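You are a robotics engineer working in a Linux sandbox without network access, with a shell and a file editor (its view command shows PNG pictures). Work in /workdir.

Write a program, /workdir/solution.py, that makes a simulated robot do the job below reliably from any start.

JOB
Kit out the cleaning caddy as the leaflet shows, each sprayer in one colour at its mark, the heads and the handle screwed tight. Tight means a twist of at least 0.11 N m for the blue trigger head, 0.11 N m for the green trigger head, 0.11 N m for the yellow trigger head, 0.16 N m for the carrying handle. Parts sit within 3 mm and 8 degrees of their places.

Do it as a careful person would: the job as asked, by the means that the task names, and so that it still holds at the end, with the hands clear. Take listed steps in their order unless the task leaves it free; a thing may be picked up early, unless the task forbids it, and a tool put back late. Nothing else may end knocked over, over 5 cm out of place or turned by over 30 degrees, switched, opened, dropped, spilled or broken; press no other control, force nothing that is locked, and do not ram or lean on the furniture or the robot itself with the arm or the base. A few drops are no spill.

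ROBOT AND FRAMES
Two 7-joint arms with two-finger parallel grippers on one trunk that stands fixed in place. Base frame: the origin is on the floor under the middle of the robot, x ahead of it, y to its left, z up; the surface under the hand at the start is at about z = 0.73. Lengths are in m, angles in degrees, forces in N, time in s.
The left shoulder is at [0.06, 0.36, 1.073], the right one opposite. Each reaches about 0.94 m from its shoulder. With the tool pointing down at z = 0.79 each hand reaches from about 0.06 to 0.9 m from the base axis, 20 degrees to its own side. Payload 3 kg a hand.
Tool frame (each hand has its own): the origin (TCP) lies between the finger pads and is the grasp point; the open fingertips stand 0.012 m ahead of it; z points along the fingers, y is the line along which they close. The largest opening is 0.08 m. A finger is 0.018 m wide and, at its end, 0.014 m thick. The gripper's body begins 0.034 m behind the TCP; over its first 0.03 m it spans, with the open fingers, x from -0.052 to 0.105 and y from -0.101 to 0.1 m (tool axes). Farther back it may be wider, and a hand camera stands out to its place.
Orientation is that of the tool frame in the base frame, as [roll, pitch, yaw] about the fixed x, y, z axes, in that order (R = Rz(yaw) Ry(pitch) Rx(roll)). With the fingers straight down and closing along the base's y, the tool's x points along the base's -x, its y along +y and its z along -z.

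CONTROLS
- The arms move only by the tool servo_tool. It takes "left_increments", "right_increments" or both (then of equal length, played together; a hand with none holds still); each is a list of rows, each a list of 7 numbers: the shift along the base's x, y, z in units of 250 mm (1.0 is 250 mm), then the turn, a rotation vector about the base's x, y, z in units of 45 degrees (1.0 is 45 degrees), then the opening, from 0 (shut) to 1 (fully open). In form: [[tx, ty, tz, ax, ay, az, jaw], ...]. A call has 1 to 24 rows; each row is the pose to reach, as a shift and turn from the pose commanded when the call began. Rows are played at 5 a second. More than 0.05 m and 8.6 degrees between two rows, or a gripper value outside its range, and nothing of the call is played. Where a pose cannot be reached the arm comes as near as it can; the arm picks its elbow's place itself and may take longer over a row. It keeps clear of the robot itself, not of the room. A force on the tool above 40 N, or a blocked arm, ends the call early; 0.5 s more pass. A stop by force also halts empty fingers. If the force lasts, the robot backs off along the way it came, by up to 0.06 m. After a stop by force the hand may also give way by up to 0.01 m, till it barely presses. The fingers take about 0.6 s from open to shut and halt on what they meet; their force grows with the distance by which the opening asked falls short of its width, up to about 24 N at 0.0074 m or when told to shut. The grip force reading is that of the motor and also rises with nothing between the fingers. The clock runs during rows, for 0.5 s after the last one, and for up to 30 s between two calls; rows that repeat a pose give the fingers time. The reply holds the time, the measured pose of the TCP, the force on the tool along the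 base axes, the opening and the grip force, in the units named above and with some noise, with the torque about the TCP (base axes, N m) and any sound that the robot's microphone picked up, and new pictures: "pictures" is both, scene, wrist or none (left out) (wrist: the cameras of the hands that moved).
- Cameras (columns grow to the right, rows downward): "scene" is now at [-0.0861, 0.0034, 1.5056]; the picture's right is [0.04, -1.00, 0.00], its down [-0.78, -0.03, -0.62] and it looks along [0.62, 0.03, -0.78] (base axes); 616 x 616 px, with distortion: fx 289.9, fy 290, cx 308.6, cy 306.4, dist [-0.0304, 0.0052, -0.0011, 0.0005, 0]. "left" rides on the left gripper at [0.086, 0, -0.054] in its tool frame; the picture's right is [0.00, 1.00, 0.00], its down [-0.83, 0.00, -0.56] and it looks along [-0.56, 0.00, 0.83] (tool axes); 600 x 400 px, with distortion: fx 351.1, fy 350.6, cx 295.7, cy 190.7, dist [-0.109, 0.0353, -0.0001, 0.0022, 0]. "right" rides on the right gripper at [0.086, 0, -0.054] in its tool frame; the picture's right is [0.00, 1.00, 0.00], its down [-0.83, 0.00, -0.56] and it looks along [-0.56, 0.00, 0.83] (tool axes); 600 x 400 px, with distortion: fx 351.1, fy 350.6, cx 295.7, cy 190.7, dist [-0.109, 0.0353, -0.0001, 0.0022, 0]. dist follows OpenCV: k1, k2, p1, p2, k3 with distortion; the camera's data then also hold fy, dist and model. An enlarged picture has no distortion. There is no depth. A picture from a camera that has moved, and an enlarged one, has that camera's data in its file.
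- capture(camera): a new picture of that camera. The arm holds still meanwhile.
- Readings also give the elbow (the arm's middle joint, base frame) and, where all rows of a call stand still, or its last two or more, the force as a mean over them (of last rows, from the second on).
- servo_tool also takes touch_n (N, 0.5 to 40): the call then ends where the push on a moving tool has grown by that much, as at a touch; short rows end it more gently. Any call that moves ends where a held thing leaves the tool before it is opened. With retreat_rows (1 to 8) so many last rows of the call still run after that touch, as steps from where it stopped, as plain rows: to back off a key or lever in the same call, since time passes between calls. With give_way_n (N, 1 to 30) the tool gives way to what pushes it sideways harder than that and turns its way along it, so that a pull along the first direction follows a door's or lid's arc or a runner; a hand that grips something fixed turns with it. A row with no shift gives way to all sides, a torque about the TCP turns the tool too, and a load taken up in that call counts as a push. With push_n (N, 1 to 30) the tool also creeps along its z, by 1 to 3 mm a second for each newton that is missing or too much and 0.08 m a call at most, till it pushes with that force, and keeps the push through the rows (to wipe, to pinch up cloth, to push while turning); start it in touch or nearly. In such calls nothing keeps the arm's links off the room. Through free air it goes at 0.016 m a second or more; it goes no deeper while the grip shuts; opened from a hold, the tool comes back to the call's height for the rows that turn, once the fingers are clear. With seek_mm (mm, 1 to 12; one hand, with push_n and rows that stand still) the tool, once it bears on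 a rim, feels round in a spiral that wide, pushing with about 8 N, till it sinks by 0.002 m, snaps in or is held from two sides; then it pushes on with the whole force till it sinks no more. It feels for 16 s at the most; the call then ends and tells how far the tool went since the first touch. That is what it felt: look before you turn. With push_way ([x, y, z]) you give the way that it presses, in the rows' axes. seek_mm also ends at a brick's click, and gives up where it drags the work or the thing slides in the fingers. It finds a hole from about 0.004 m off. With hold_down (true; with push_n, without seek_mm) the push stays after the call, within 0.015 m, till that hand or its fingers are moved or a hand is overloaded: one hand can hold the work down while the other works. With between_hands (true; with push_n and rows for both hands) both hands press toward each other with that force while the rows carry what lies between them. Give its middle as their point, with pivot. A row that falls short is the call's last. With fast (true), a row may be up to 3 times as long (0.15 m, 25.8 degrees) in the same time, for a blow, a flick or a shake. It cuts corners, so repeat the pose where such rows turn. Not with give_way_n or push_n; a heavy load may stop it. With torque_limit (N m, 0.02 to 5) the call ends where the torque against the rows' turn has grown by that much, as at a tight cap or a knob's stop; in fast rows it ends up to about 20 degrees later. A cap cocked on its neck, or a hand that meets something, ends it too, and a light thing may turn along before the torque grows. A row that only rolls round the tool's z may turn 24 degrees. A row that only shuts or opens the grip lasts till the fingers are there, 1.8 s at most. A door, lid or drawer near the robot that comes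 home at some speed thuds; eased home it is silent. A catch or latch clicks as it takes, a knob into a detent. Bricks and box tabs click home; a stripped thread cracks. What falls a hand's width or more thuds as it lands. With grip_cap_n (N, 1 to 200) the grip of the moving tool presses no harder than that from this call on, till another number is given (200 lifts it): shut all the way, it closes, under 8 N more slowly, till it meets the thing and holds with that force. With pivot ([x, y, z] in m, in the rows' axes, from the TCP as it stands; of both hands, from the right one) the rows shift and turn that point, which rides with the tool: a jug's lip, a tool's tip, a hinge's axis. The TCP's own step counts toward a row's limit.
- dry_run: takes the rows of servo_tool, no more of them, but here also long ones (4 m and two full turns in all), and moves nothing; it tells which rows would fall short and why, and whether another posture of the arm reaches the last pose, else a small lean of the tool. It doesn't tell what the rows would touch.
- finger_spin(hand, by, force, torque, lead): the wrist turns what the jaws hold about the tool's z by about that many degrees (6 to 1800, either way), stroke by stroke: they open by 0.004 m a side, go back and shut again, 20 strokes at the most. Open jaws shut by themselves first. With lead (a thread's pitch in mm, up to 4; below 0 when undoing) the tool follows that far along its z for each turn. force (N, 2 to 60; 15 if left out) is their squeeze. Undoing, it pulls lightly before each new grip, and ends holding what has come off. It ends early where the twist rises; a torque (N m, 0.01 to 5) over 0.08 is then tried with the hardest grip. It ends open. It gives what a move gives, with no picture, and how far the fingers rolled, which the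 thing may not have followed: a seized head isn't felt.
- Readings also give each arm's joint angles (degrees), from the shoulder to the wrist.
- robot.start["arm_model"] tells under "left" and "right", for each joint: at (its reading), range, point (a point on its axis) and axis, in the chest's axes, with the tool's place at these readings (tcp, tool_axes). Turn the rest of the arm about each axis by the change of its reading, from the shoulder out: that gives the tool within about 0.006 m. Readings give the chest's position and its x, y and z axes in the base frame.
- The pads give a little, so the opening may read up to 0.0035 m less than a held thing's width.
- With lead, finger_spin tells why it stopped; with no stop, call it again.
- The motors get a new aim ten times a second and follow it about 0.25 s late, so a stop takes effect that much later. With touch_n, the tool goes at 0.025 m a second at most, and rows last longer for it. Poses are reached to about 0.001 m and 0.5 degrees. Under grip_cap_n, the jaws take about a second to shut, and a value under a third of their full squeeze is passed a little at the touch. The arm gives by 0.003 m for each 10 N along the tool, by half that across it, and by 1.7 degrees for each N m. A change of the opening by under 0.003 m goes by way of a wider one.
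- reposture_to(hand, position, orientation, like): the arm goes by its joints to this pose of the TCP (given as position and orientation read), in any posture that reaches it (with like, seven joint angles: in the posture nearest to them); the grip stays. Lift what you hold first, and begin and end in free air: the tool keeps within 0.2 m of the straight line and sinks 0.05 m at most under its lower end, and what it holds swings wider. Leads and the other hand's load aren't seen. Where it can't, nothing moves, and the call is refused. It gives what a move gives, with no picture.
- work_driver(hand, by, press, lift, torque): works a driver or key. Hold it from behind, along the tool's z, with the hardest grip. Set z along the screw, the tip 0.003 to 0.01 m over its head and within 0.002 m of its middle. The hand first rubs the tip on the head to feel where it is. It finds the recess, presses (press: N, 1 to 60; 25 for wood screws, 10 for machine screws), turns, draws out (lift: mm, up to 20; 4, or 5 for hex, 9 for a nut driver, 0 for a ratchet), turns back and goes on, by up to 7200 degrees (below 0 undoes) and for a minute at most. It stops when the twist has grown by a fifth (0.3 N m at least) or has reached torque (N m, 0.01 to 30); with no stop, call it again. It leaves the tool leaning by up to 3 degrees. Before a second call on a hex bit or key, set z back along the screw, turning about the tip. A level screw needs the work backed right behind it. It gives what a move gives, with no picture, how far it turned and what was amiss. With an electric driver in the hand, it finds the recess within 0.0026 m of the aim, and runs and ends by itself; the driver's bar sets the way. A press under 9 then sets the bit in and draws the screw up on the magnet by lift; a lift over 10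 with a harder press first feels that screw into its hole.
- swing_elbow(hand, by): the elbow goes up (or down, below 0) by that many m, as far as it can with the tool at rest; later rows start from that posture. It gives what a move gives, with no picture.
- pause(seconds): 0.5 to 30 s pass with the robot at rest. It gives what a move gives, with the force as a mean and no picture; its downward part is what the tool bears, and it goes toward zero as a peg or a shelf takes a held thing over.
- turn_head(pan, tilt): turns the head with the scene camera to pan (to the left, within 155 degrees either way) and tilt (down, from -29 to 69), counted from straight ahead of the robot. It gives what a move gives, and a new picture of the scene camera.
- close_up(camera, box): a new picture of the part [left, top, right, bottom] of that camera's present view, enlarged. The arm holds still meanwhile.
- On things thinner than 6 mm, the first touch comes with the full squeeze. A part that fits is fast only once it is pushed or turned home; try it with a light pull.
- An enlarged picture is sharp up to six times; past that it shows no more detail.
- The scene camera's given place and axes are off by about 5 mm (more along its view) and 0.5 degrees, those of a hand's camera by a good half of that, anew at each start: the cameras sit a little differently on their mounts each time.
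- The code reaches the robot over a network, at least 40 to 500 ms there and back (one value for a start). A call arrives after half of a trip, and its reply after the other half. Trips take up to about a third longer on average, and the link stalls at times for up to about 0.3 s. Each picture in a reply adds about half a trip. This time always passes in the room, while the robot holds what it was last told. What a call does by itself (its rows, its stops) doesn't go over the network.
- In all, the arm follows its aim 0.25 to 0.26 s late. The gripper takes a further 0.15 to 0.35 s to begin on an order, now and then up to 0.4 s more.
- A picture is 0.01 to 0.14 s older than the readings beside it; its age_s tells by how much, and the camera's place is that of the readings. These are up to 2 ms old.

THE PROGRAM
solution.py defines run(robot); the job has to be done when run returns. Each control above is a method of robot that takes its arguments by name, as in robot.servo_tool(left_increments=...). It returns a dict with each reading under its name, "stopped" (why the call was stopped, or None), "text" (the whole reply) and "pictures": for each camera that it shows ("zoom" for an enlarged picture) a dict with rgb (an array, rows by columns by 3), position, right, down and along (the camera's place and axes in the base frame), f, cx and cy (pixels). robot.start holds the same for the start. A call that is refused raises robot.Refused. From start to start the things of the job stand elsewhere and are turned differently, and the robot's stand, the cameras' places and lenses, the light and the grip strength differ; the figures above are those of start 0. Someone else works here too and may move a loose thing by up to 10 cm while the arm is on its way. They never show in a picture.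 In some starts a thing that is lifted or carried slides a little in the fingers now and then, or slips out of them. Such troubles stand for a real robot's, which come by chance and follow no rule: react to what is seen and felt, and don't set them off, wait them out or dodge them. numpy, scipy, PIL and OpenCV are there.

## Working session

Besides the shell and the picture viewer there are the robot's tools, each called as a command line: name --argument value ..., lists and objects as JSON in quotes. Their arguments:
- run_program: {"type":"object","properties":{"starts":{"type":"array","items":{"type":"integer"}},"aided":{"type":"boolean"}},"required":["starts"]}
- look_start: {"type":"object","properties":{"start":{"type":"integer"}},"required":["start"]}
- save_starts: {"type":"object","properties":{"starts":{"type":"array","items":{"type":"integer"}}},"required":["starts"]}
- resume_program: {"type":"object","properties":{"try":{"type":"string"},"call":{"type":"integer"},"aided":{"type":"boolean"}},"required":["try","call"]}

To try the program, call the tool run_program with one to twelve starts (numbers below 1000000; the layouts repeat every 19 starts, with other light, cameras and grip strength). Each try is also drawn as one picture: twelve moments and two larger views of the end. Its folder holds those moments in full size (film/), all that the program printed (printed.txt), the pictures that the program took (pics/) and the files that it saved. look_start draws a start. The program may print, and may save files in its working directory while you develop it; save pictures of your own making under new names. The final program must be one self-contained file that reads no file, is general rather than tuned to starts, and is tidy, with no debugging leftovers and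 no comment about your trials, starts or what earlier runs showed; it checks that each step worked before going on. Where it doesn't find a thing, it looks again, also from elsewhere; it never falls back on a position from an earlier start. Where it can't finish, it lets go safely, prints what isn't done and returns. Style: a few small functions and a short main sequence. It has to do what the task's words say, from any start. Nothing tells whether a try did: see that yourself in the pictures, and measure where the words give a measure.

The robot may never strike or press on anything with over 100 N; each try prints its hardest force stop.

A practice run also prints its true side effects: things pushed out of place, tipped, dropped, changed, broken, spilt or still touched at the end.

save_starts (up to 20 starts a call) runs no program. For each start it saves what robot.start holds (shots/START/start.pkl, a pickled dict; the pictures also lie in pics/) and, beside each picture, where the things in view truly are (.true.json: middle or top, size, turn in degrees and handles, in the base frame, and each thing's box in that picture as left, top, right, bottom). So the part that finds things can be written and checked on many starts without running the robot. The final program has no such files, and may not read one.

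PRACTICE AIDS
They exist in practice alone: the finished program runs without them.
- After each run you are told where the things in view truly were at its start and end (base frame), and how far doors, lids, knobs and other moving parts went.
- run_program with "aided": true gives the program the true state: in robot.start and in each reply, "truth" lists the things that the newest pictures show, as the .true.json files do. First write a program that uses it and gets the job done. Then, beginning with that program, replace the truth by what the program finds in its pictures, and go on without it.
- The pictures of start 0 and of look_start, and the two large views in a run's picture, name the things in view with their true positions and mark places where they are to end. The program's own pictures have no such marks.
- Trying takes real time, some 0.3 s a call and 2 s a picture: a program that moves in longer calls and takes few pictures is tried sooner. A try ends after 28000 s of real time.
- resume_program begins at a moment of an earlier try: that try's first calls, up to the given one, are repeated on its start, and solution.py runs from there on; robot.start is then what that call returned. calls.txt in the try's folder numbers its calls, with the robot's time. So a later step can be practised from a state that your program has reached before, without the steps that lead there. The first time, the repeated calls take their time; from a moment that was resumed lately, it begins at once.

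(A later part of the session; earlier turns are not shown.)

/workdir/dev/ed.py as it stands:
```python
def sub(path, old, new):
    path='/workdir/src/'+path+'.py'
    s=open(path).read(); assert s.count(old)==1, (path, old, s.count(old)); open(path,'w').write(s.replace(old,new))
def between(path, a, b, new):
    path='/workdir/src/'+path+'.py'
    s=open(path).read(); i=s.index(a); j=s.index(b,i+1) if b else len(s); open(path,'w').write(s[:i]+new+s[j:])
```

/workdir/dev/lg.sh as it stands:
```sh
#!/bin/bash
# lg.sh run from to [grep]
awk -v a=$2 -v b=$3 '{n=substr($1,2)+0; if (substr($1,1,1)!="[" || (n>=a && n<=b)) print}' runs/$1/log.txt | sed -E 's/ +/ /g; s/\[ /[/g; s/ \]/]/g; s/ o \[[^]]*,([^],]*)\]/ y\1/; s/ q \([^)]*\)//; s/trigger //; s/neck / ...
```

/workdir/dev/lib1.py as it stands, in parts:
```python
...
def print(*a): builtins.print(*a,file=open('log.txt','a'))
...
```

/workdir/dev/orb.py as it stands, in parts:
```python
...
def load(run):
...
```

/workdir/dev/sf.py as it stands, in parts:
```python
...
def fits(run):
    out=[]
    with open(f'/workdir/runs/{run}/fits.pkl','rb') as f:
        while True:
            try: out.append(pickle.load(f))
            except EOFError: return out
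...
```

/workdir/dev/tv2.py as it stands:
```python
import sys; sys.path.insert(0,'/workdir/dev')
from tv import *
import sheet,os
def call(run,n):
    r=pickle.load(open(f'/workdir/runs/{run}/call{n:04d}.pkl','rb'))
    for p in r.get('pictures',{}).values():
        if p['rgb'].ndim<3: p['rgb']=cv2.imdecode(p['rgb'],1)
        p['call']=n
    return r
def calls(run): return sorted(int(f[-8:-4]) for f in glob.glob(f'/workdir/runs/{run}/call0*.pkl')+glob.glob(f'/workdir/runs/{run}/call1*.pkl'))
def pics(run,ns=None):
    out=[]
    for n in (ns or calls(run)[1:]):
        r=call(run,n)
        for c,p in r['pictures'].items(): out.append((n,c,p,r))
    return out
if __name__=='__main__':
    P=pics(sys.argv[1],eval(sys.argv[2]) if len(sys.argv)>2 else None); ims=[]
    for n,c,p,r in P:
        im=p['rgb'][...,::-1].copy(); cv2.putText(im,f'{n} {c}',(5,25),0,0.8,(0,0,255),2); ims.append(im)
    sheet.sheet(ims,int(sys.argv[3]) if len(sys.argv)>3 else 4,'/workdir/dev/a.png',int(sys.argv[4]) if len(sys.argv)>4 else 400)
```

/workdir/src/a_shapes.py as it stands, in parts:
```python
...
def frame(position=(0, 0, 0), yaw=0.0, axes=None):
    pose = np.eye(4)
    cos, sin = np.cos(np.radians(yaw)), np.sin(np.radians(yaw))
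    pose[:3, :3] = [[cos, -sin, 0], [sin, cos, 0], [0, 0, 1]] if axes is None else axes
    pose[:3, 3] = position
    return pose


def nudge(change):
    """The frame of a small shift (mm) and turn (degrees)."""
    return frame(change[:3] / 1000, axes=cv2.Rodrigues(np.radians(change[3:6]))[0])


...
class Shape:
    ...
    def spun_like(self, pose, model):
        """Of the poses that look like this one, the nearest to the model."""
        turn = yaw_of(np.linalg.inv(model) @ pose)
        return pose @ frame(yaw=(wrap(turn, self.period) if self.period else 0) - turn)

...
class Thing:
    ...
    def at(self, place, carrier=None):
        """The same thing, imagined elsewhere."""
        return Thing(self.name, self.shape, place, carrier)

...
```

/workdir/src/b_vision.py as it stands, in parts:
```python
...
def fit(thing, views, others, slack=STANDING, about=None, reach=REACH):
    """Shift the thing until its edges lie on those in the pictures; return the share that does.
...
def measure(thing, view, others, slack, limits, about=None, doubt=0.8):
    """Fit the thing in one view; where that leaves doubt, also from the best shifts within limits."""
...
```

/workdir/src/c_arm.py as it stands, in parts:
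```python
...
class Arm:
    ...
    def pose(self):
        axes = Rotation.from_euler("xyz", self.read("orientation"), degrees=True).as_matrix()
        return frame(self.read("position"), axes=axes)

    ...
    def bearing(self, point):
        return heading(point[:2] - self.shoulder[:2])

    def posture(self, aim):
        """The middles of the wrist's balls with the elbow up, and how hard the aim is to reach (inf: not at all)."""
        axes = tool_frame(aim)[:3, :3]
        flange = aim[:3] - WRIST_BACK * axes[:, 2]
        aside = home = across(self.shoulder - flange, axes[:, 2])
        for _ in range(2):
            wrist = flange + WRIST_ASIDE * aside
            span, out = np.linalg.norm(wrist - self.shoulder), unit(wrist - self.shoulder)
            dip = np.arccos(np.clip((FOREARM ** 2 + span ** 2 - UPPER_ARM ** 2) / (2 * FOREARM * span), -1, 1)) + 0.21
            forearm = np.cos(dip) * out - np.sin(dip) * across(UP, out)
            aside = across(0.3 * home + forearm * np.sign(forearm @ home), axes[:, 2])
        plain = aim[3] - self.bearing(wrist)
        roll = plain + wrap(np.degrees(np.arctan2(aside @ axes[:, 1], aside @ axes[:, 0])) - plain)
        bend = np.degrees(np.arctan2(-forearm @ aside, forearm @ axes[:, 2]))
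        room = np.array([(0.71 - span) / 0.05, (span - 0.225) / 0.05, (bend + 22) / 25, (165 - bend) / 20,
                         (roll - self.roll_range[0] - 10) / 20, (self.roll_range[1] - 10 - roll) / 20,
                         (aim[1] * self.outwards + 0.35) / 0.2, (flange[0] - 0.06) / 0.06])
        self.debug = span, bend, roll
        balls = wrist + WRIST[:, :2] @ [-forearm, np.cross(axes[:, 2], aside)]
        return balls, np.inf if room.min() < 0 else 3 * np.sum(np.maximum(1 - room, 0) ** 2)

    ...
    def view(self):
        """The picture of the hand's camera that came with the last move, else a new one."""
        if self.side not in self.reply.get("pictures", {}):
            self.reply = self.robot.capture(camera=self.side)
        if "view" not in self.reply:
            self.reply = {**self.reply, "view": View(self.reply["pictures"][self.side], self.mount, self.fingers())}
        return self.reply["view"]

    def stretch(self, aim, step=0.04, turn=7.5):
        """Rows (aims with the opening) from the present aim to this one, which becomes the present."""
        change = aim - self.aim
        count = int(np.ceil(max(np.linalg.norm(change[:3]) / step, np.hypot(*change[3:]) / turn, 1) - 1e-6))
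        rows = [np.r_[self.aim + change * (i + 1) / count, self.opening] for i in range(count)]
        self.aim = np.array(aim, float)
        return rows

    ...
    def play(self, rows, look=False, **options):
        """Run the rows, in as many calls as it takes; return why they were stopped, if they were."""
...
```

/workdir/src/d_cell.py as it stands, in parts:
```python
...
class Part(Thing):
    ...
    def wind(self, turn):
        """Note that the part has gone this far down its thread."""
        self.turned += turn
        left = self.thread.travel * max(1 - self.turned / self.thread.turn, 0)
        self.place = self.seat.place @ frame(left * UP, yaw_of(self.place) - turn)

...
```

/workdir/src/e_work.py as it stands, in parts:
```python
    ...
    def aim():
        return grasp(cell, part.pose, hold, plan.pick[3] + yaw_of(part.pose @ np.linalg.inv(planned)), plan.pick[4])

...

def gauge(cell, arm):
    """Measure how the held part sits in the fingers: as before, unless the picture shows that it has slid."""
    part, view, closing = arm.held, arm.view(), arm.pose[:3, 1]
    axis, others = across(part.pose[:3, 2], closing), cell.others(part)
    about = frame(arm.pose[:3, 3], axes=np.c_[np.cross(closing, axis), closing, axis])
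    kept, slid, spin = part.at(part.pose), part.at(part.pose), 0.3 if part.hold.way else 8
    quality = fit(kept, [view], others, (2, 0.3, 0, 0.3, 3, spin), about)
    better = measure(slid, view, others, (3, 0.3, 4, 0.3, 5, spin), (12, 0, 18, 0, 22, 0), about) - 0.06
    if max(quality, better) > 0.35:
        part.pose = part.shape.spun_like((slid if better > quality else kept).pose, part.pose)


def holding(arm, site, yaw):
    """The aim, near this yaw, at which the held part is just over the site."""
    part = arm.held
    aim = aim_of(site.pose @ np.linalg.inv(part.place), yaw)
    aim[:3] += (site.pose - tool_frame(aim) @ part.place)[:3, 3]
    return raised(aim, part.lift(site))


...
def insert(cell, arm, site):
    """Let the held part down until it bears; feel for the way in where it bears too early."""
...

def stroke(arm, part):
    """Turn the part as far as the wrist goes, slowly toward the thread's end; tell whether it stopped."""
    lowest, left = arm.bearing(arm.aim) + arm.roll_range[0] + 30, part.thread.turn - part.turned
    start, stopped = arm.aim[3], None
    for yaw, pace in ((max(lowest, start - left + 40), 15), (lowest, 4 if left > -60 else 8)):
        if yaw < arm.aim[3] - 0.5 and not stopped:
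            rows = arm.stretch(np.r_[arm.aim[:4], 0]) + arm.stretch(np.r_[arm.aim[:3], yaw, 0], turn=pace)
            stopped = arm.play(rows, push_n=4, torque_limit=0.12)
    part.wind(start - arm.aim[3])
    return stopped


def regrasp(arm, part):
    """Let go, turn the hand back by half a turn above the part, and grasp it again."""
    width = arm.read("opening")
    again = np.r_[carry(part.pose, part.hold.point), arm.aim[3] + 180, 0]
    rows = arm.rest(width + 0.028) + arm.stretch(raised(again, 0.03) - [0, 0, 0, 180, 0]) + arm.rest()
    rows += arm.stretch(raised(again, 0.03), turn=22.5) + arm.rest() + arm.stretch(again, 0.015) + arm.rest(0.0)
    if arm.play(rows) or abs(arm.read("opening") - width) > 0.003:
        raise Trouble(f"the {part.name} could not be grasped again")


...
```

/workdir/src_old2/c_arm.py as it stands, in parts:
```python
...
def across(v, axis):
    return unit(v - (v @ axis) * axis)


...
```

run_program --starts '[100,101,102,103]'

```text
start 100: the program ran to its end; ended at 758 s after 249 calls; force stops 0; side effects: none; picture: runs/020_start100/film.png
truly, at the start (base frame, m): cleaning caddy middle [0.503, -0.01, 0.751], turned 149.0 degrees; blue-banded bottle middle [0.36, 0.363, 0.782], turned 2.0 degrees; blue neck ring middle [0.316, 0.245, 0.734], turned 93.0 degrees; dip tube middle [0.51, 0.322, 0.797], turned -123.0 degrees; green-banded bottle middle [0.378, 0.478, 0.782], turned 36.0 degrees; green neck ring middle [0.606, 0.414, 0.734], turned -8.0 degrees; dip tube middle [0.482, 0.281, 0.797], turned -123.0 degrees; yellow-banded bottle middle [0.261, -0.025, 0.782], turned -24.0 degrees; yellow neck ring middle [0.267, 0.311, 0.734], turned 143.0 degrees; dip tube middle [0.455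, 0.239, 0.797], turned -123.0 degrees; pumice block middle [0.382, -0.241, 0.748], turned -84.0 degrees; round scrubbing brush middle [0.38, -0.349, 0.76], turned -100.0 degrees; small orange funnel middle [0.474, -0.336, 0.759], turned 86.0 degrees; blue trigger head middle [0.272, -0.294, 0.756], turned -103.0 degrees; green trigger head middle [0.421, -0.51, 0.756], turned -51.0 degrees; yellow trigger head middle [0.279, -0.137, 0.756], turned 122.0 degrees
truly, at the end (base frame, m): cleaning caddy middle [0.502, -0.01, 0.751], turned 149.0 degrees; blue-banded bottle middle [0.566, -0.096, 0.79], turned -32.0 degrees; blue neck ring middle [0.567, -0.096, 0.82], turned 85.0 degrees; dip tube middle [0.396, 0.009, 0.803], turned -124.0 degrees; green-banded bottle middle [0.481, -0.044, 0.79], turned 56.0 degrees; green neck ring middle [0.481, -0.044, 0.82], turned -14.0 degrees; dip tube middle [0.48, -0.044, 0.803], turned -123.0 degrees; yellow-banded bottle middle [0.396, 0.008, 0.79], turned -33.0 degrees; yellow neck ring middle [0.396, 0.009, 0.82], turned 168.0 degrees; dip tube middle [0.567, -0.096, 0.803], turned -122.0 degrees; pumice block middle [0.607, -0.028, 0.756], turned -32.0 degrees; round scrubbing brush middle [0.429, 0.082, 0.768], turned -31.0 degrees; small orange funnel middle [0.484, 0.057, 0.789], turned -5.0 degrees; blue trigger head middle [0.562, -0.104, 0.854], turned 62.0 degrees; green trigger head middle [0.477, -0.051, 0.854], turned 61.0 degrees; yellow trigger head middle [0.388, 0.012, 0.854], turned -28.0 degrees

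start 101: the program ran to its end; ended at 873 s after 289 calls; force stops 0; side effects: none; picture: runs/020_start101/film.png
truly, at the start (base frame, m): cleaning caddy middle [0.478, -0.104, 0.751], turned -5.0 degrees; blue-banded bottle middle [0.668, 0.304, 0.782], turned -145.0 degrees; blue neck ring middle [0.52, 0.375, 0.734], turned 118.0 degrees; dip tube middle [0.574, 0.254, 0.797], turned -103.0 degrees; green-banded bottle middle [0.34, 0.106, 0.782], turned -166.0 degrees; green neck ring middle [0.341, 0.185, 0.734], turned -131.0 degrees; dip tube middle [0.563, 0.206, 0.797], turned -103.0 degrees; yellow-banded bottle middle [0.462, 0.081, 0.782], turned 96.0 degrees; yellow neck ring middle [0.315, 0.315, 0.734], turned 101.0 degrees; dip tube middle [0.552, 0.157, 0.797], turned -103.0 degrees; pumice block middle [0.684, -0.388, 0.748], turned 70.0 degrees; round scrubbing brush middle [0.547, -0.308, 0.76], turned 141.0 degrees; small orange funnel middle [0.473, -0.477, 0.759], turned 133.0 degrees; blue trigger head middle [0.34, -0.362, 0.756], turned 14.0 degrees; green trigger head middle [0.372, -0.517, 0.756], turned -76.0 degrees; yellow trigger head middle [0.336, -0.291, 0.756], turned 10.0 degrees
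truly, at the end (base frame, m): cleaning caddy middle [0.478, -0.105, 0.751], turned -5.0 degrees; blue-banded bottle middle [0.382, -0.056, 0.79], turned 172.0 degrees; blue neck ring middle [0.383, -0.055, 0.82], turned 112.0 degrees; green-banded bottle middle [0.482, -0.065, 0.79], turned 172.0 degrees; green neck ring middle [0.482, -0.065, 0.82], turned -128.0 degrees; dip tube middle [0.481, -0.065, 0.803], turned -99.0 degrees; yellow-banded bottle middle [0.581, -0.075, 0.79], turned 82.0 degrees; yellow neck ring middle [0.581, -0.075, 0.82], turned 94.0 degrees; dip tube middle [0.382, -0.055, 0.803], turned -99.0 degrees; pumice block middle [0.374, -0.135, 0.756], turned 175.0 degrees; round scrubbing brush middle [0.583, -0.154, 0.768], turned -166.0 degrees; small orange funnel middle [0.523, -0.156, 0.789], turned 129.0 degrees; blue trigger head middle [0.373, -0.055, 0.854], turned -4.0 degrees; green trigger head middle [0.481, -0.074, 0.854], turned 86.0 degrees; yellow trigger head middle [0.572, -0.074, 0.854], turned -5.0 degrees; carrying handle middle [0.475, -0.13, 0.838], turned 177.0 degrees
Setback: stopped in row 16 (right hand): the held thing left the tool; the commanded pose is now the measured one.
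Setback: the yellow trigger head could not be grasped again.

start 102: the program ran to its end; ended at 531 s after 174 calls; force stops 0; side effects: caddy handle is still touched; picture: runs/020_start102/film.png
truly, at the start (base frame, m): cleaning caddy middle [0.393, -0.003, 0.751], turned 2.0 degrees; blue-banded bottle middle [0.259, 0.426, 0.782], turned -87.0 degrees; blue neck ring middle [0.426, 0.468, 0.734], turned 20.0 degrees; dip tube middle [0.531, 0.406, 0.797], turned -93.0 degrees; green-banded bottle middle [0.638, 0.304, 0.782], turned -171.0 degrees; green neck ring middle [0.51, 0.18, 0.734], turned -6.0 degrees; dip tube middle [0.528, 0.356, 0.797], turned -93.0 degrees; yellow-banded bottle middle [0.313, 0.21, 0.782], turned 158.0 degrees; yellow neck ring middle [0.361, 0.375, 0.734], turned 65.0 degrees; dip tube middle [0.526, 0.306, 0.797], turned -93.0 degrees; pumice block middle [0.614, 0.014, 0.748], turned 152.0 degrees; round scrubbing brush middle [0.519, -0.398, 0.76], turned -46.0 degrees; small orange funnel middle [0.641, -0.262, 0.759], turned 173.0 degrees; blue trigger head middle [0.41, -0.243, 0.756], turned 180.0 degrees; green trigger head middle [0.326, -0.323, 0.756], turned 36.0 degrees; yellow trigger head middle [0.306, -0.211, 0.756], turned -56.0 degrees
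truly, at the end (base frame, m): cleaning caddy middle [0.393, -0.003, 0.751], turned 2.0 degrees; blue-banded bottle middle [0.292, 0.034, 0.79], turned -91.0 degrees; blue neck ring middle [0.292, 0.034, 0.82], turned 18.0 degrees; green-banded bottle middle [0.392, 0.037, 0.79], turned 179.0 degrees; green neck ring middle [0.392, 0.037, 0.82], turned -8.0 degrees; dip tube middle [0.392, 0.037, 0.803], turned -91.0 degrees; yellow-banded bottle middle [0.492, 0.04, 0.79], turned 179.0 degrees; yellow neck ring middle [0.491, 0.041, 0.82], turned 60.0 degrees; dip tube middle [0.292, 0.034, 0.803], turned -109.0 degrees; pumice block middle [0.614, 0.014, 0.748], turned 152.0 degrees; round scrubbing brush middle [0.519, -0.398, 0.76], turned -46.0 degrees; small orange funnel middle [0.641, -0.262, 0.759], turned 173.0 degrees; blue trigger head middle [0.283, 0.034, 0.854], turned 2.0 degrees; green trigger head middle [0.383, 0.037, 0.854], turned 4.0 degrees; yellow trigger head middle [0.483, 0.04, 0.854], turned 4.0 degrees; carrying handle middle [0.39, -0.026, 0.85], turned -178.0 degrees
                   ~~~~~~~~~~~~^^
  File "solution.py", line 777, in fingers
    return [Thing("finger", FINGER, self.pose @ frame(yaw=yaw) @ frame((0, self.read("opening") / 2, 0)))
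                                    ^^^^^^^^^
  File "solution.py", line 731, in pose
    axes = Rotation.from_euler("xyz", self.read("orientation"), degrees=True).as_matrix()
                                      ~~~~~~~~~^^^^^^^^^^^^^^^
  File "solution.py", line 727, in read
    return np.array(self.reply[f"{self.side}_{name}"])
                    ~~~~~~~~~~^^^^^^^^^^^^^^^^^^^^^^^
KeyError: 'left_orientation'

start 103: the program ran to its end; ended at 706 s after 224 calls; force stops 0; side effects: none; picture: runs/020_start103/film.png
truly, at the start (base frame, m): cleaning caddy middle [0.442, 0.089, 0.751], turned -95.0 degrees; blue-banded bottle middle [0.433, 0.612, 0.782], turned -110.0 degrees; blue neck ring middle [0.352, 0.559, 0.734], turned 111.0 degrees; dip tube middle [0.537, 0.423, 0.797], turned -86.0 degrees; green-banded bottle middle [0.63, 0.338, 0.782], turned 114.0 degrees; green neck ring middle [0.453, 0.443, 0.734], turned -177.0 degrees; dip tube middle [0.541, 0.373, 0.797], turned -86.0 degrees; yellow-banded bottle middle [0.391, 0.297, 0.782], turned -174.0 degrees; yellow neck ring middle [0.303, 0.336, 0.734], turned 62.0 degrees; dip tube middle [0.544, 0.323, 0.797], turned -86.0 degrees; pumice block middle [0.497, -0.25, 0.748], turned 5.0 degrees; round scrubbing brush middle [0.419, -0.4, 0.76], turned -130.0 degrees; small orange funnel middle [0.312, -0.146, 0.759], turned 138.0 degrees; blue trigger head middle [0.445, -0.14, 0.756], turned 76.0 degrees; green trigger head middle [0.438, -0.321, 0.756], turned 8.0 degrees; yellow trigger head middle [0.294, -0.042, 0.756], turned -177.0 degrees
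truly, at the end (base frame, m): cleaning caddy middle [0.44, 0.088, 0.751], turned -95.0 degrees; blue-banded bottle middle [0.49, 0.183, 0.79], turned -98.0 degrees; blue neck ring middle [0.49, 0.184, 0.82], turned 103.0 degrees; dip tube middle [0.471, -0.016, 0.803], turned -83.0 degrees; green-banded bottle middle [0.48, 0.084, 0.79], turned 82.0 degrees; green neck ring middle [0.48, 0.084, 0.82], turned -173.0 degrees; dip tube middle [0.481, 0.084, 0.803], turned -83.0 degrees; yellow-banded bottle middle [0.471, -0.016, 0.79], turned 172.0 degrees; yellow neck ring middle [0.471, -0.016, 0.82], turned 6.0 degrees; pumice block middle [0.411, 0.191, 0.756], turned 84.0 degrees; round scrubbing brush middle [0.39, -0.017, 0.768], turned -160.0 degrees; small orange funnel middle [0.389, 0.042, 0.789], turned -178.0 degrees; blue trigger head middle [0.489, 0.175, 0.854], turned 87.0 degrees; green trigger head middle [0.472, 0.085, 0.854], turned -4.0 degrees; yellow trigger head middle [0.462, -0.015, 0.854], turned -4.0 degrees; carrying handle middle [0.416, 0.09, 0.838], turned -95.0 degrees
Setback: the handle has moved.
```

```bash
cd /workdir; for s in 100 101 102 103; do echo == $s; W=150 dev/lg.sh 020_start$s 0 999 "tightened|SETBACK|identified|cpu|plan (fun|pum|bru)|settled (fun|pum|bru)|miss (fun|pum|bru)"; done; python - <<'E'
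import pickle,glob
r=pickle.load(open(sorted(glob.glob('runs/020_start102/call0*.pkl'))[-1],'rb')); print(r.keys(), r['text'][:300])
E
W=200 dev/lg.sh 020_start102 168 175 | head -30
```

```text
== 100
[119 373] tightened green head 736.95 (0 0.00 0.23 0.39)
[139 413] tightened yellow head 22.40 (0 -0.02 -0.03 0.00 0.02 -0.07 0.02 -0.03 0.02 -0.01)
[152 455] tightened yellow head 737.10 (0 0.08 0.16 0.25 0.32)
[182 548] tightened blue head 737.51 (0 0.05 0.13 0.28 0.32)
[215 644] tightened handle 1439.69 (0 0.14 0.22 0.15 0.21 0.25 0.26 0.28 0.29)
[217 648] plan brush right 2.76 0.03 [0.38 -0.35 0.78 33.76 12.] [0.43 0.08 0.79 103.86 12.] 0.00 0.00 caddy
[224 670] miss brush [0.02 -0.26 -0.1]
[224 670] miss brush [0.02 -0.26 -0.1]
[224 670] miss brush [0.02 -0.26 -0.1]
[226 674] settled brush 0.83 [0.12 -0.74 0.21] 0.27 2.20
[226 674] plan pumice left 9.76 0.06 [0.38 -0.24 0.77 -174.86 -34.] [0.61 -0.03 0.78 -121.12 -34.] 0.00 0.00 caddy
[235 703] miss pumice [-0.23 -0.15 19.62]
[236 716] miss pumice [-2.21 -0.7 0.03]
[236 716] miss pumice [-2.21 -0.7 0.03]
[238 719] settled pumice 0.94 [-0.21 0.38 -0.31] 0.40 -0.87
[238 719] plan funnel left 11.37 0.01 [0.47 -0.34 0.78 -29.89 -44.] [0.48 0.06 0.81 -121.35 -44.] 0.00 0.00 caddy
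[246 750] miss funnel [-0.88 -0.51 -0.28]
[246 750] miss funnel [-0.88 -0.51 -0.28]
[246 750] miss funnel [-0.88 -0.51 -0.28]
[248 754] settled funnel 0.93 [0.16 0.23 -0.37] 0.45 -0.48
[249 758] cpu 51.38
== 101
[118 355] tightened blue head 738.71 (0 0.15 0.20 0.31 0.48)
[124 372] SETBACK stopped in row 16 (right hand): the held thing left the tool; the commanded pose is now the measured one
[135 409] identified green head 0.77 [267.14 -522.45 749.35] 100.96 None
[154 481] identified green head 0.88 [310.86 -451.46 730.] 0.00 None
[172 518] tightened yellow head 22.71 (0 0.01 0.01 -0.01 -0.02 -0.03 0.04 0.04 0.00 0.03)
[173 522] SETBACK the yellow head could not be grasped again
[190 570] tightened yellow head 739.41 (0 0.01 0.19 0.28 0.45)
[219 656] tightened green head 738.07 (0 0.10 0.22 0.20 0.42)
[251 754] tightened handle 1438.36 (0 0.21 0.22 0.21 0.24 0.28 0.32)
[253 758] plan brush right 2.37 0.03 [0.55 -0.31 0.78 76.66 -12.] [0.58 -0.16 0.79 129.47 -12.] 0.00 0.00 caddy
[259 778] miss brush [0.01 0.04 0.51]
[259 778] miss brush [0.01 0.04 0.51]
[259 778] miss brush [0.01 0.04 0.51]
[261 781] settled brush 0.91 [0.45 -0.35 0.43] 0.32 0.49
[261 781] plan funnel right 7.29 0.01 [0.47 -0.48 0.78 118.22 -44.] [0.52 -0.16 0.81 114.56 -44.] 0.00 0.00 caddy
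[267 804] miss funnel [-0.01 0.34 0.46]
[267 804] miss funnel [-0.01 0.34 0.46]
[267 804] miss funnel [-0.01 0.34 0.46]
[269 807] settled funnel 0.81 [-0.06 0.78 -0.1] 0.27 2.46
[269 807] plan pumice right 0.69 0.03 [0.68 -0.39 0.77 70.08 0.] [0.4 -0.32 0.77 70.08 0.] 0.00 0.00 None
[276 834] plan pumice left 10.06 0.06 [0.4 -0.32 0.77 -199.9 34.] [0.37 -0.14 0.78 -95.54 34.] 0.00 0.00 caddy
[285 863] miss pumice [-0.05 -0.87 0.82]
[285 863] miss pumice [-0.05 -0.87 0.82]
[285 863] miss pumice [-0.05 -0.87 0.82]
[287 866] settled pumice 1.00 [0.05 0.15 0.24] 0.16 0.07
[289 873] cpu 64.05
== 102
[115 358] tightened green head 738.22 (0 0.05 0.18 0.28 0.33)
[137 421] tightened yellow head 736.57 (0 0.03 0.21 0.33)
[163 493] tightened blue head 739.90 (0 0.13 0.19 0.28 0.40)
[174 530] cpu 41.81
== 103
[112 360] tightened blue head 736.88 (0 0.04 0.26 0.32)
[135 430] tightened green head 737.65 (0 0.01 0.15 0.30 0.36)
[157 495] tightened yellow head 737.49 (0 0.09 0.18 0.27 0.30)
[160 501] SETBACK the handle has moved
[194 606] tightened handle 1443.20 (0 0.12 0.20 0.26 0.21 0.22 0.26 0.27 0.27 0.83)
[196 610] plan brush right 5.78 0.03 [0.42 -0.4 0.78 84.85 -12.] [0.39 -0.02 0.79 54.55 -12.] 0.00 0.00 caddy
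[203 635] miss brush [-0.45 0.13 0.74]
[203 635] miss brush [-0.45 0.13 0.74]
[203 635] miss brush [-0.45 0.13 0.74]
[205 639] settled brush 0.81 [-0.58 -0.23 0.5] 0.24 -1.09
[205 639] plan pumice right 6.63 0.06 [0.5 -0.25 0.77 94.73 34.] [0.41 0.19 0.78 174.53 34.] 0.00 0.00 caddy
[212 663] miss pumice [0.24 0.04 0.2]
[212 663] miss pumice [0.24 0.04 0.2]
[212 663] miss pumice [0.24 0.04 0.2]
[214 666] settled pumice 1.00 [0.22 0.04 0.19] 1.13 -0.06
[214 666] plan funnel right 11.78 0.01 [0.31 -0.15 0.78 132.17 55.] [0.39 0.04 0.81 174.55 55.] 0.00 0.00 caddy
[221 696] miss funnel [0.02 -0.45 0.]
[221 696] miss funnel [0.02 -0.45 0.]
[221 696] miss funnel [0.02 -0.45 0.]
[223 700] settled funnel 0.99 [0.02 -0.62 -0.46] 0.24 0.24
[224 706] cpu 49.26
dict_keys(['stopped', 'text', 'taken', 'pictures', 'args']) taken
[168 503] L 2 p [0.4457,-0.1471,0.8756] y30.0 F [-0.7,0.0,1.0] w 17.1 
[169 507] L 16 p [0.3939,-0.0283,0.9584] y1.6 F [0.6,-0.1,-0.2] w 17.0 
[169 507] fit handle q0.27 d [0.9 0.1 -0.] 
[169 507] fit handle q0.32 d [1.6 0.2 1.3] 
[169 507] fit handle q0.40 d [-1.5 0.2 0.8] 
[169 507] fit handle q0.41 d [0.6 0.5 0.2] 
[169 507] fit caddy q0.94 d [-0.1 0.1 0.] 
[170 510] L 6 t5 p [0.3942,-0.0282,0.9291] y1.6 F [-0.1,-0.5,-1.3] w 17.0 
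[170 510] fit handle q0.27 d [0.8 0.3 0.] 
[170 510] fit handle q0.41 d [1.8 0.1 3.1] 
[170 510] fit handle q0.28 d [3.9 -0.4 0.4] 
[170 510] fit handle q0.33 d [1.2 0.2 0.] 
[170 510] fit caddy q0.89 d [-0. -0.2 0.] 
[171 512] L 4 t5 p [0.3927,-0.0281,0.9259] y1.6 F [0.5,-0.2,-1.4] w 17.0 
[171 512] fit handle q0.41 d [-0.1 0.2 -0.] 
[171 512] fit handle q0.40 d [-0.1 0.2 0.2] 
[171 512] fit handle q0.34 d [-2.9 -0.3 0.9] 
[171 512] fit handle q0.24 d [-0.3 0.6 -0.7] 
[171 512] fit caddy q0.89 d [0.1 0.2 0.] 
[172 514] L 7 t4 p [0.3929,-0.0283,0.9167] y1.6 F [0.6,0.7,1.4] w 17.0 6 (left hand): the force on the tool changed by as much as was as 
[172 514] miss handle [1.17 -0.01 9.16]
[173 530] L 2 {'push_n': 6, 'seek_mm': 3} p [0.3888,-0.0282,0.9154] y2.1 F [1.2,-0.1,3.9] w 17.0 (the left tool went since the first touch: [-0.0034, 0.0001, -0.0013])
[173 530] miss handle [-2.38 -1.62 7.87]
[174 530] Traceback (most recent call last):
 File "solution.py", line 1775, in run
 try: _run(_Spy(robot))
 ~~~~^^^^^^^^^^^^^
 File "solution.py", line 1690, in run
 work(cell)
 ~~~~^^^^^^
```

View /workdir/runs/020_start101/film.png

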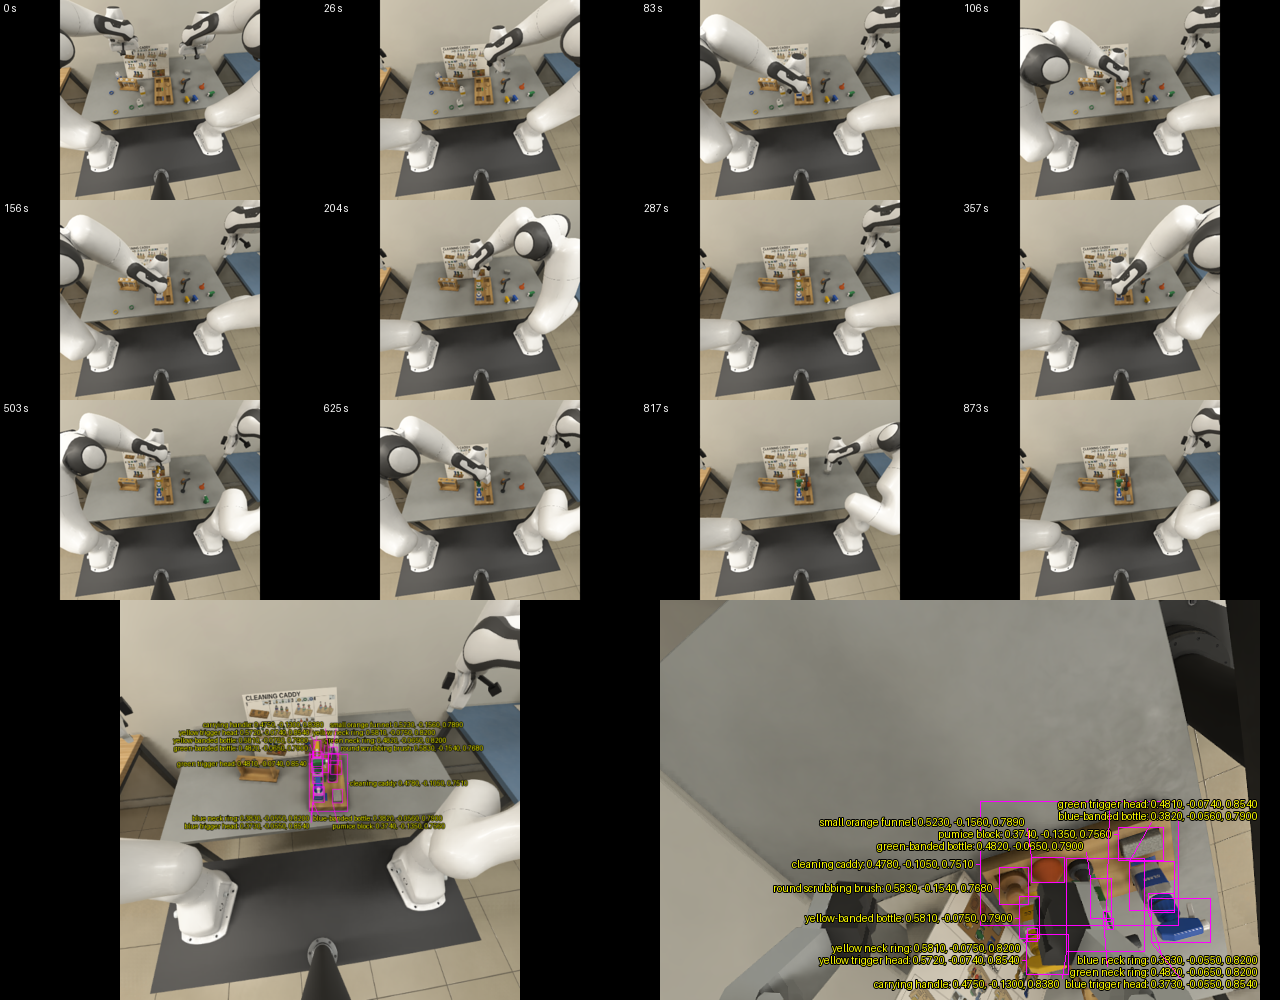

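```bash
cd /workdir; W=210 dev/lg.sh 020_start100 127 141 "^[^ ]* [^ ]* (L|R|miss|plan|tight)" | awk 'NR<8 || NR>13'; echo; W=210 dev/lg.sh 020_start101 158 180 "^[^ ]* [^ ]* (L|R|miss|plan|tight|SET|ident)" | awk 'NR<7 || NR>13'; python dev/sf.py 020_start102 "[(169,'handle'),(170,'handle'),(171,'handle')]" 3 500; sed -n 1,200p dev/sf.py | head -50
```

```text
[127 398] L 4 p [0.3959,0.0058,0.926] y-12.6 F [-0.6,-0.7,0.3] w 19.6 
[128 400] L 6 t5 p [0.3936,0.0053,0.8979] y-12.6 F [0.5,0.3,-0.3] w 19.6 
[129 402] L 7 t4 p [0.3936,0.0071,0.8784] y-13.1 F [0.2,-0.1,1.2] w 19.6 7 (left hand): the force on the tool changed by as much as was as 
[129 402] miss yellow head [-0.99 0.25 1.2]
[129 402] miss yellow head [-0.99 0.25 1.2]
[129 402] miss yellow head [-0.99 0.25 1.2]
[130 404] L 1 {'push_n': 4} p [0.3938,0.007,0.8783] y-13.0 F [1.3,-0.6,0.8] w 19.6 1 (left hand): the torque grew by the amount asked; the commanded 
[137 411] L 2 p [0.3949,0.0072,0.8781] y-30.4 F [0.7,0.3,-0.4] w 19.6 
[138 412] L 2 p [0.3948,0.0074,0.8781] y-33.0 F [0.5,0.1,0.0] w 19.6 
[139 413] L 2 p [0.394,0.0072,0.8782] y-35.5 F [0.8,-0.4,0.1] w 19.6 
[139 413] tightened yellow head 22.40 (0 -0.02 -0.03 0.00 0.02 -0.07 0.02 -0.03 0.02 -0.01)
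[140 419] L 17 p [0.396,0.0072,0.8762] y144.5 F [0.6,0.1,0.4] w 19.6 
[141 422] L 14 {'push_n': 4} p [0.3961,0.0065,0.8745] y-45.8 F [-0.8,-0.9,3.5] w 19.6 

[158 496] L 12 t6 p [0.3444,-0.2882,0.7737] y-170.0 F [0.1,0.1,0.3] w 35.9 
[159 498] L 2 p [0.344,-0.2893,0.7735] y-169.5 F [-0.1,-0.2,0.5] w 19.4 
[160 503] L 20 p [0.5806,-0.0738,0.9257] y-167.2 F [-0.2,0.1,0.1] w 19.4 
[161 505] L 6 t5 p [0.582,-0.0724,0.8965] y-167.2 F [-0.3,0.1,0.4] w 19.4 
[162 508] L 7 t4 p [0.5818,-0.073,0.8775] y-167.2 F [0.7,0.0,0.1] w 19.4 7 (left hand): the force on the tool changed by as much as was as 
[162 508] miss yellow head [-0.21 0.28 1.]
[168 514] L 2 p [0.5808,-0.0733,0.8776] y179.8 F [-1.2,0.3,0.6] w 19.4 
[169 515] L 2 p [0.5809,-0.0728,0.8776] y177.6 F [-1.7,0.2,1.6] w 19.4 
[170 516] L 2 p [0.5809,-0.0728,0.8776] y174.9 F [-0.7,0.0,0.5] w 19.4 
[171 517] L 2 p [0.5812,-0.0731,0.8775] y172.4 F [-0.7,-0.1,0.3] w 19.4 
[172 518] L 2 p [0.5812,-0.0733,0.8775] y170.0 F [-2.2,1.1,0.1] w 19.4 
[172 518] tightened yellow head 22.71 (0 0.01 0.01 -0.01 -0.02 -0.03 0.04 0.04 0.00 0.03)
[173 522] L 17 p [0.5817,-0.0743,0.9064] y-65.1 F [0.7,0.1,1.1] w 47.7 
[173 522] SETBACK the yellow head could not be grasped again
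[174 524] L 2 p [0.5819,-0.0736,0.9065] y-65.1 F [-0.4,1.0,0.3] w 61.5 
[175 525] L 5 p [0.5813,-0.0735,0.9524] y-65.1 F [-0.1,0.2,-1.5] w 61.5 
[176 530] L 18 p [0.5822,-0.0742,0.9208] y170.3 F [0.0,-0.6,-0.6] w 35.7 
[177 533] L 12 t6 p [0.5827,-0.0742,0.8765] y169.9 F [0.9,-0.2,-0.4] w 35.7 
[178 534] L 2 p [0.5816,-0.0741,0.8769] y169.9 F [0.1,0.6,-0.7] w 19.4 
[179 538] L 15 {'push_n': 4} p [0.5822,-0.0751,0.8751] y-39.1 F [0.0,0.7,3.1] w 19.4 
[180 544] L 17 p [0.5815,-0.074,0.8745] y141.1 F [0.1,0.1,-0.9] w 19.4 
# show fits: sf.py run "[(n,name),...]" cols width  [refit]
import sys; sys.path.insert(0,'/workdir/dev')
from tv2 import *
exec(src('a_shapes','b_vision','c_arm')); g=globals()
def fits(run):
    out=[]
    with open(f'/workdir/runs/{run}/fits.pkl','rb') as f:
        while True:
            try: out.append(pickle.load(f))
            except EOFError: return out
def thing(name,pose):
    t=Thing(name,FINGER if name=='finger' else shape_for('tube' if 'tube' in name else name,g)); t.pose=pose; return t
def rebuild(run,F):
    V=[];P=[]
    for n,m,fg in F['views']:
        p=list(call(run,n)['pictures'].values())[0]; P.append(p); V.append(View(p,m,[thing('finger',x) for x in fg]))
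    return thing(F['name'],F['end']),V,[thing(*o) for o in F['others']],P
def crop(p,v,ts,others,w,pad=12):
    px=v.pixels(carry(ts[0].pose,ts[0].shape.corners)); lo=np.clip(px.min(0)-pad,0,v.size); hi=np.clip(px.max(0)+pad,0,v.size); c=(lo+hi)/2; h=max((hi-lo).max(),20); s=w/h; o=c-h/2
    im=cv2.warpAffine(p['rgb'][...,::-1],np.array([[s,0,-o[0]*s],[0,s,-o[1]*s]]),(w,w),flags=cv2.INTER_CUBIC)
    for t in ts:
        pts,_=outline(v,t,[x for x in others+ts if x is not t])
        for u in v.pixels(pts): cv2.circle(im,tuple(((u-o)*s).round().astype(int)),1,(255,0,255),-1)
    return im
if __name__=='__main__':
    run=sys.argv[1]; FF=fits(run); ims=[]; w=int(sys.argv[4]) if len(sys.argv)>4 else 400
    for n,name in eval(sys.argv[2]):
        F=min([f for f in FF[::-1] if name in f['name']],key=lambda f:abs(f['n']-n)); n=F['n']
        t,V,O,P=rebuild(run,F); im=crop(P[-1],V[-1],[t],O,w); cv2.putText(im,f"{n} {F['name'][:14]} {F['q']:.2f}",(3,16),0,0.5,(0,0,255),1); ims.append(im)
    sheet.sheet(ims,int(sys.argv[3]),'/workdir/dev/a.png',w)
```

View /workdir/dev/a.png

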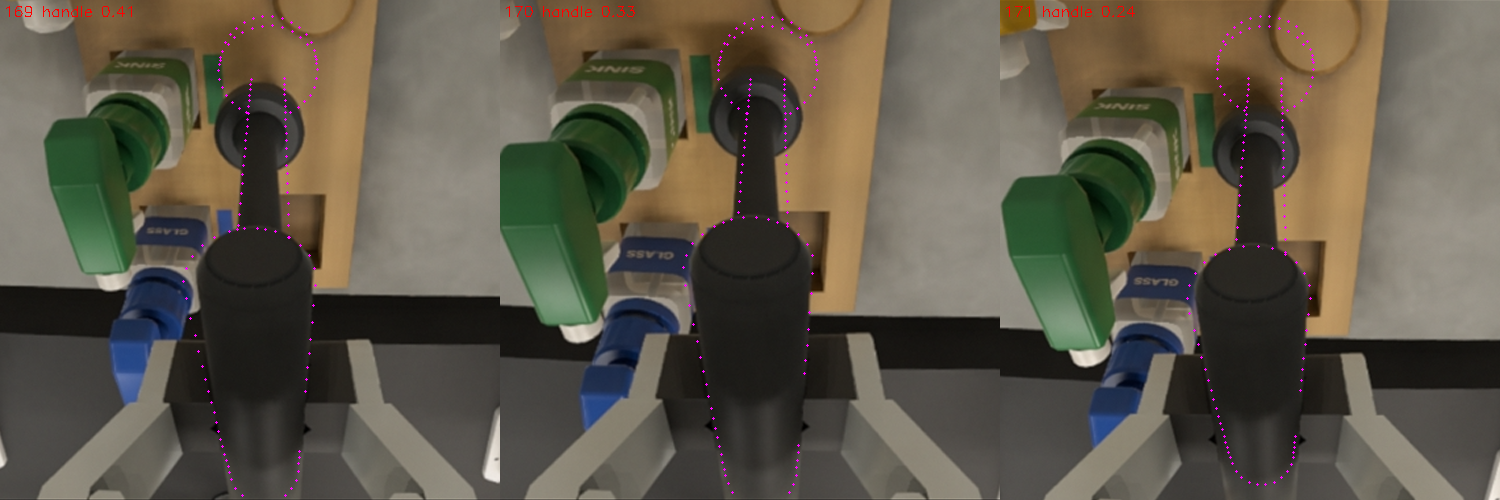

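```bash
cd /workdir; W=150 dev/lg.sh 020_start102 164 168 "handle| L | R "; python dev/sf.py 020_start102 "[(166,'handle'),(167,'handle')]" 2 400; python - <<'E'
import sys; sys.path.insert(0,'dev')
from sf import *
import collections
Q=collections.defaultdict(list)
for s in (100,101,102,103):
    for F in fits(f'020_start{s}'):
        if len(F['slack'])==6 and F['slack'][1]==0.3 and F['slack'][2]==0: Q[F['name'].split()[-1] if 'tube' not in F['name'] else 'tube'].append(round(F['q'],2))
for k,v in Q.items(): print(k,sorted(v)[:12],np.median(v))
E
```

```text
[164 494] L 2 p [0.2921,0.0343,0.8712] y0.0 F [0.1,-0.9,0.2] w 33.8 
[165 496] L 6 p [0.2914,0.0342,0.9169] y0.1 F [0.3,-0.1,-0.6] w 33.8 
[165 496] plan handle left 0.29 0.02 [0.45 -0.15 0.88 -149.92 0.] [0.39 -0.03 0.91 -178.16 0.] 0.00 0.00 caddy
[166 499] L 7 p [0.4461,-0.1459,0.9192] y30.0 F [0.1,0.1,-0.3] w 33.8 
[166 499] fit handle q0.90 d [-0.4 -0.5 0.] 
[167 502] L 12 t6 p [0.4456,-0.1471,0.8754] y30.0 F [0.0,0.0,0.0] w 33.8 
[167 502] fit handle q0.88 d [-0.2 0.3 0.] 
[168 503] L 2 p [0.4457,-0.1471,0.8756] y30.0 F [-0.7,0.0,1.0] w 17.1 
bottle [0.83, 0.86, 0.9, 0.91, 0.91, 0.92, 0.92, 0.92, 0.93, 0.93, 0.93, 0.93] 0.935
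ring [0.73, 0.73, 0.75, 0.75, 0.76, 0.77, 0.77, 0.77, 0.78, 0.78, 0.79, 0.79] 0.79
tube [0.71, 0.72, 0.76, 0.8, 0.87, 0.89, 0.89, 0.89, 0.89, 0.89, 0.9, 0.9] 0.905
head [0.55, 0.79, 0.82, 0.84, 0.85, 0.85, 0.87, 0.88, 0.88, 0.89, 0.9, 0.9] 0.9
handle [0.27, 0.27, 0.41, 0.75, 0.8, 0.84, 0.85, 0.86, 0.93] 0.8
brush [0.71, 0.78, 0.84, 0.87, 0.88, 0.89] 0.855
pumice [0.89, 0.99, 1.0, 1.0, 1.0, 1.0, 1.0] 1.0
funnel [0.78, 0.8, 0.89, 0.9, 0.91, 0.94] 0.895
```

View /workdir/dev/a.png

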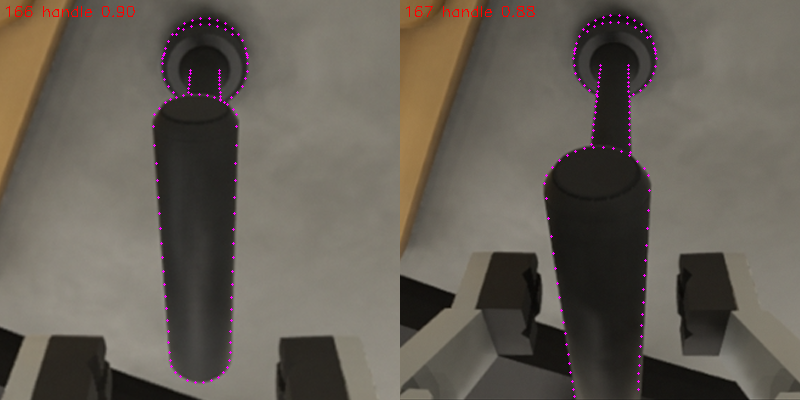

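```bash
cd /workdir; python - <<'E'
import sys; sys.path.insert(0,'dev')
from ed import *
sub('c_arm','self.reply = self.robot.capture(camera=self.side)','self.reply = {**self.reply, "pictures": self.robot.capture(camera=self.side)["pictures"]}')
sub('c_arm','''    def posture(self, aim):''','''    def lowest_yaw(self):
        """How far the hand can turn clockwise where it is."""
        return self.bearing(self.aim) + self.roll_range[0] + 30

    def posture(self, aim):''')
between('e_work','def gauge(cell, arm):','def holding(','''def gauge(cell, arm):
    """Measure how the held part sits in the fingers: as before, unless the picture shows that it has slid."""
    part, view, closing = arm.held, arm.view(), arm.pose[:3, 1]
    axis, others = across(part.pose[:3, 2], closing), cell.others(part)
    about = frame(arm.pose[:3, 3], axes=np.c_[np.cross(closing, axis), closing, axis])
    best, spin = part.at(part.pose), 0.3 if part.hold.way else 8
    quality = fit(best, [view], others, (2, 0.3, 0, 0.3, 3, spin), about)
    for swing in (0, -7, 7, -14, 14, -21, 21, -30, 30):
        if quality < 0.7 or not swing:
            slid = part.at(about @ nudge(np.r_[0, 0, 0, 0, swing, 0]) @ np.linalg.inv(about) @ part.pose)
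            better = measure(slid, view, others, (3, 0.3, 4, 0.3, 5, spin), (12, 0, 18, 0, 12, 0), about) - 0.06
            if better > quality:
                best, quality = slid, better
    if quality > 0.35:
        part.pose = part.shape.spun_like(best.pose, part.pose)


''')
between('e_work','def stroke(arm, part):','def regrasp(','''def stroke(arm, part):
    """Turn the part as far as the wrist goes, slowly toward the thread's end; tell whether it stopped."""
    lowest, left = arm.lowest_yaw(), part.thread.turn - part.turned
    start, stopped = arm.aim[3], None
    for yaw, pace in ((max(lowest, start - left + 40), 15), (lowest, 4 if left > -60 else 8)):
        if yaw < arm.aim[3] - 0.5 and not stopped:
            stopped = arm.play(arm.stretch(np.r_[arm.aim[:3], yaw, 0], turn=pace), push_n=4, torque_limit=0.12)
    part.wind(start - arm.aim[3])
    return stopped


''')
E
grep -n "def play" -A28 src/c_arm.py | head -5; cat dev/t_inhand.py | head -40
```

```text
149:    def play(self, rows, look=False, **options):
150-        """Run the rows, in as many calls as it takes; return why they were stopped, if they were."""
151-        rows = rows + rows[-1:] if look else rows
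152-        while rows:
153-            table, previous = [], np.zeros(3)
import sys; sys.path.insert(0,'/workdir/dev')
from sf import *
np.set_printoptions(precision=1,suppress=True,linewidth=200)
def rel(a,b,tool):
    # change of foot (mm, in yaw frame of the tool) and lean (deg)
    d=(b[:3,3]-a[:3,3])*1000; y=tool[:3,1]; x=np.cross(y,[0,0,1]); 
    r=Rotation.from_matrix(b[:3,:3]@a[:3,:3].T).as_rotvec(degrees=True)
    return np.array([d@x,d@y,d[2],r@y])
def tool_of(r):
    side='left' if 'left_increments' in r['args'][1] or r['args'][1].get('camera')=='left' else 'right'
    return frame(r[side+'_position'],axes=Rotation.from_euler('xyz',r[side+'_orientation'],degrees=True).as_matrix())
for run in sys.argv[1:]:
    FF=fits(run); last={}
    for F in FF:
        if F['about'] is None: last[F['name']]=F; continue
        P=last.pop(F['name'],None)
        if P is None: continue
        t,V,O,_=rebuild(run,P); tool=tool_of(call(run,P['views'][0][0])); a=t.pose
        q0=fit(t,V,O,F['slack'],tool); bias=rel(a,t.pose,tool)
        raw=rel(F['start'],F['end'],F['about'])
        print(run[4:],F['n'],f"{F['name'][:14]:14s} q {q0:.2f} {F['q']:.2f} raw",raw,'bias',bias,'diff',raw-bias)
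```

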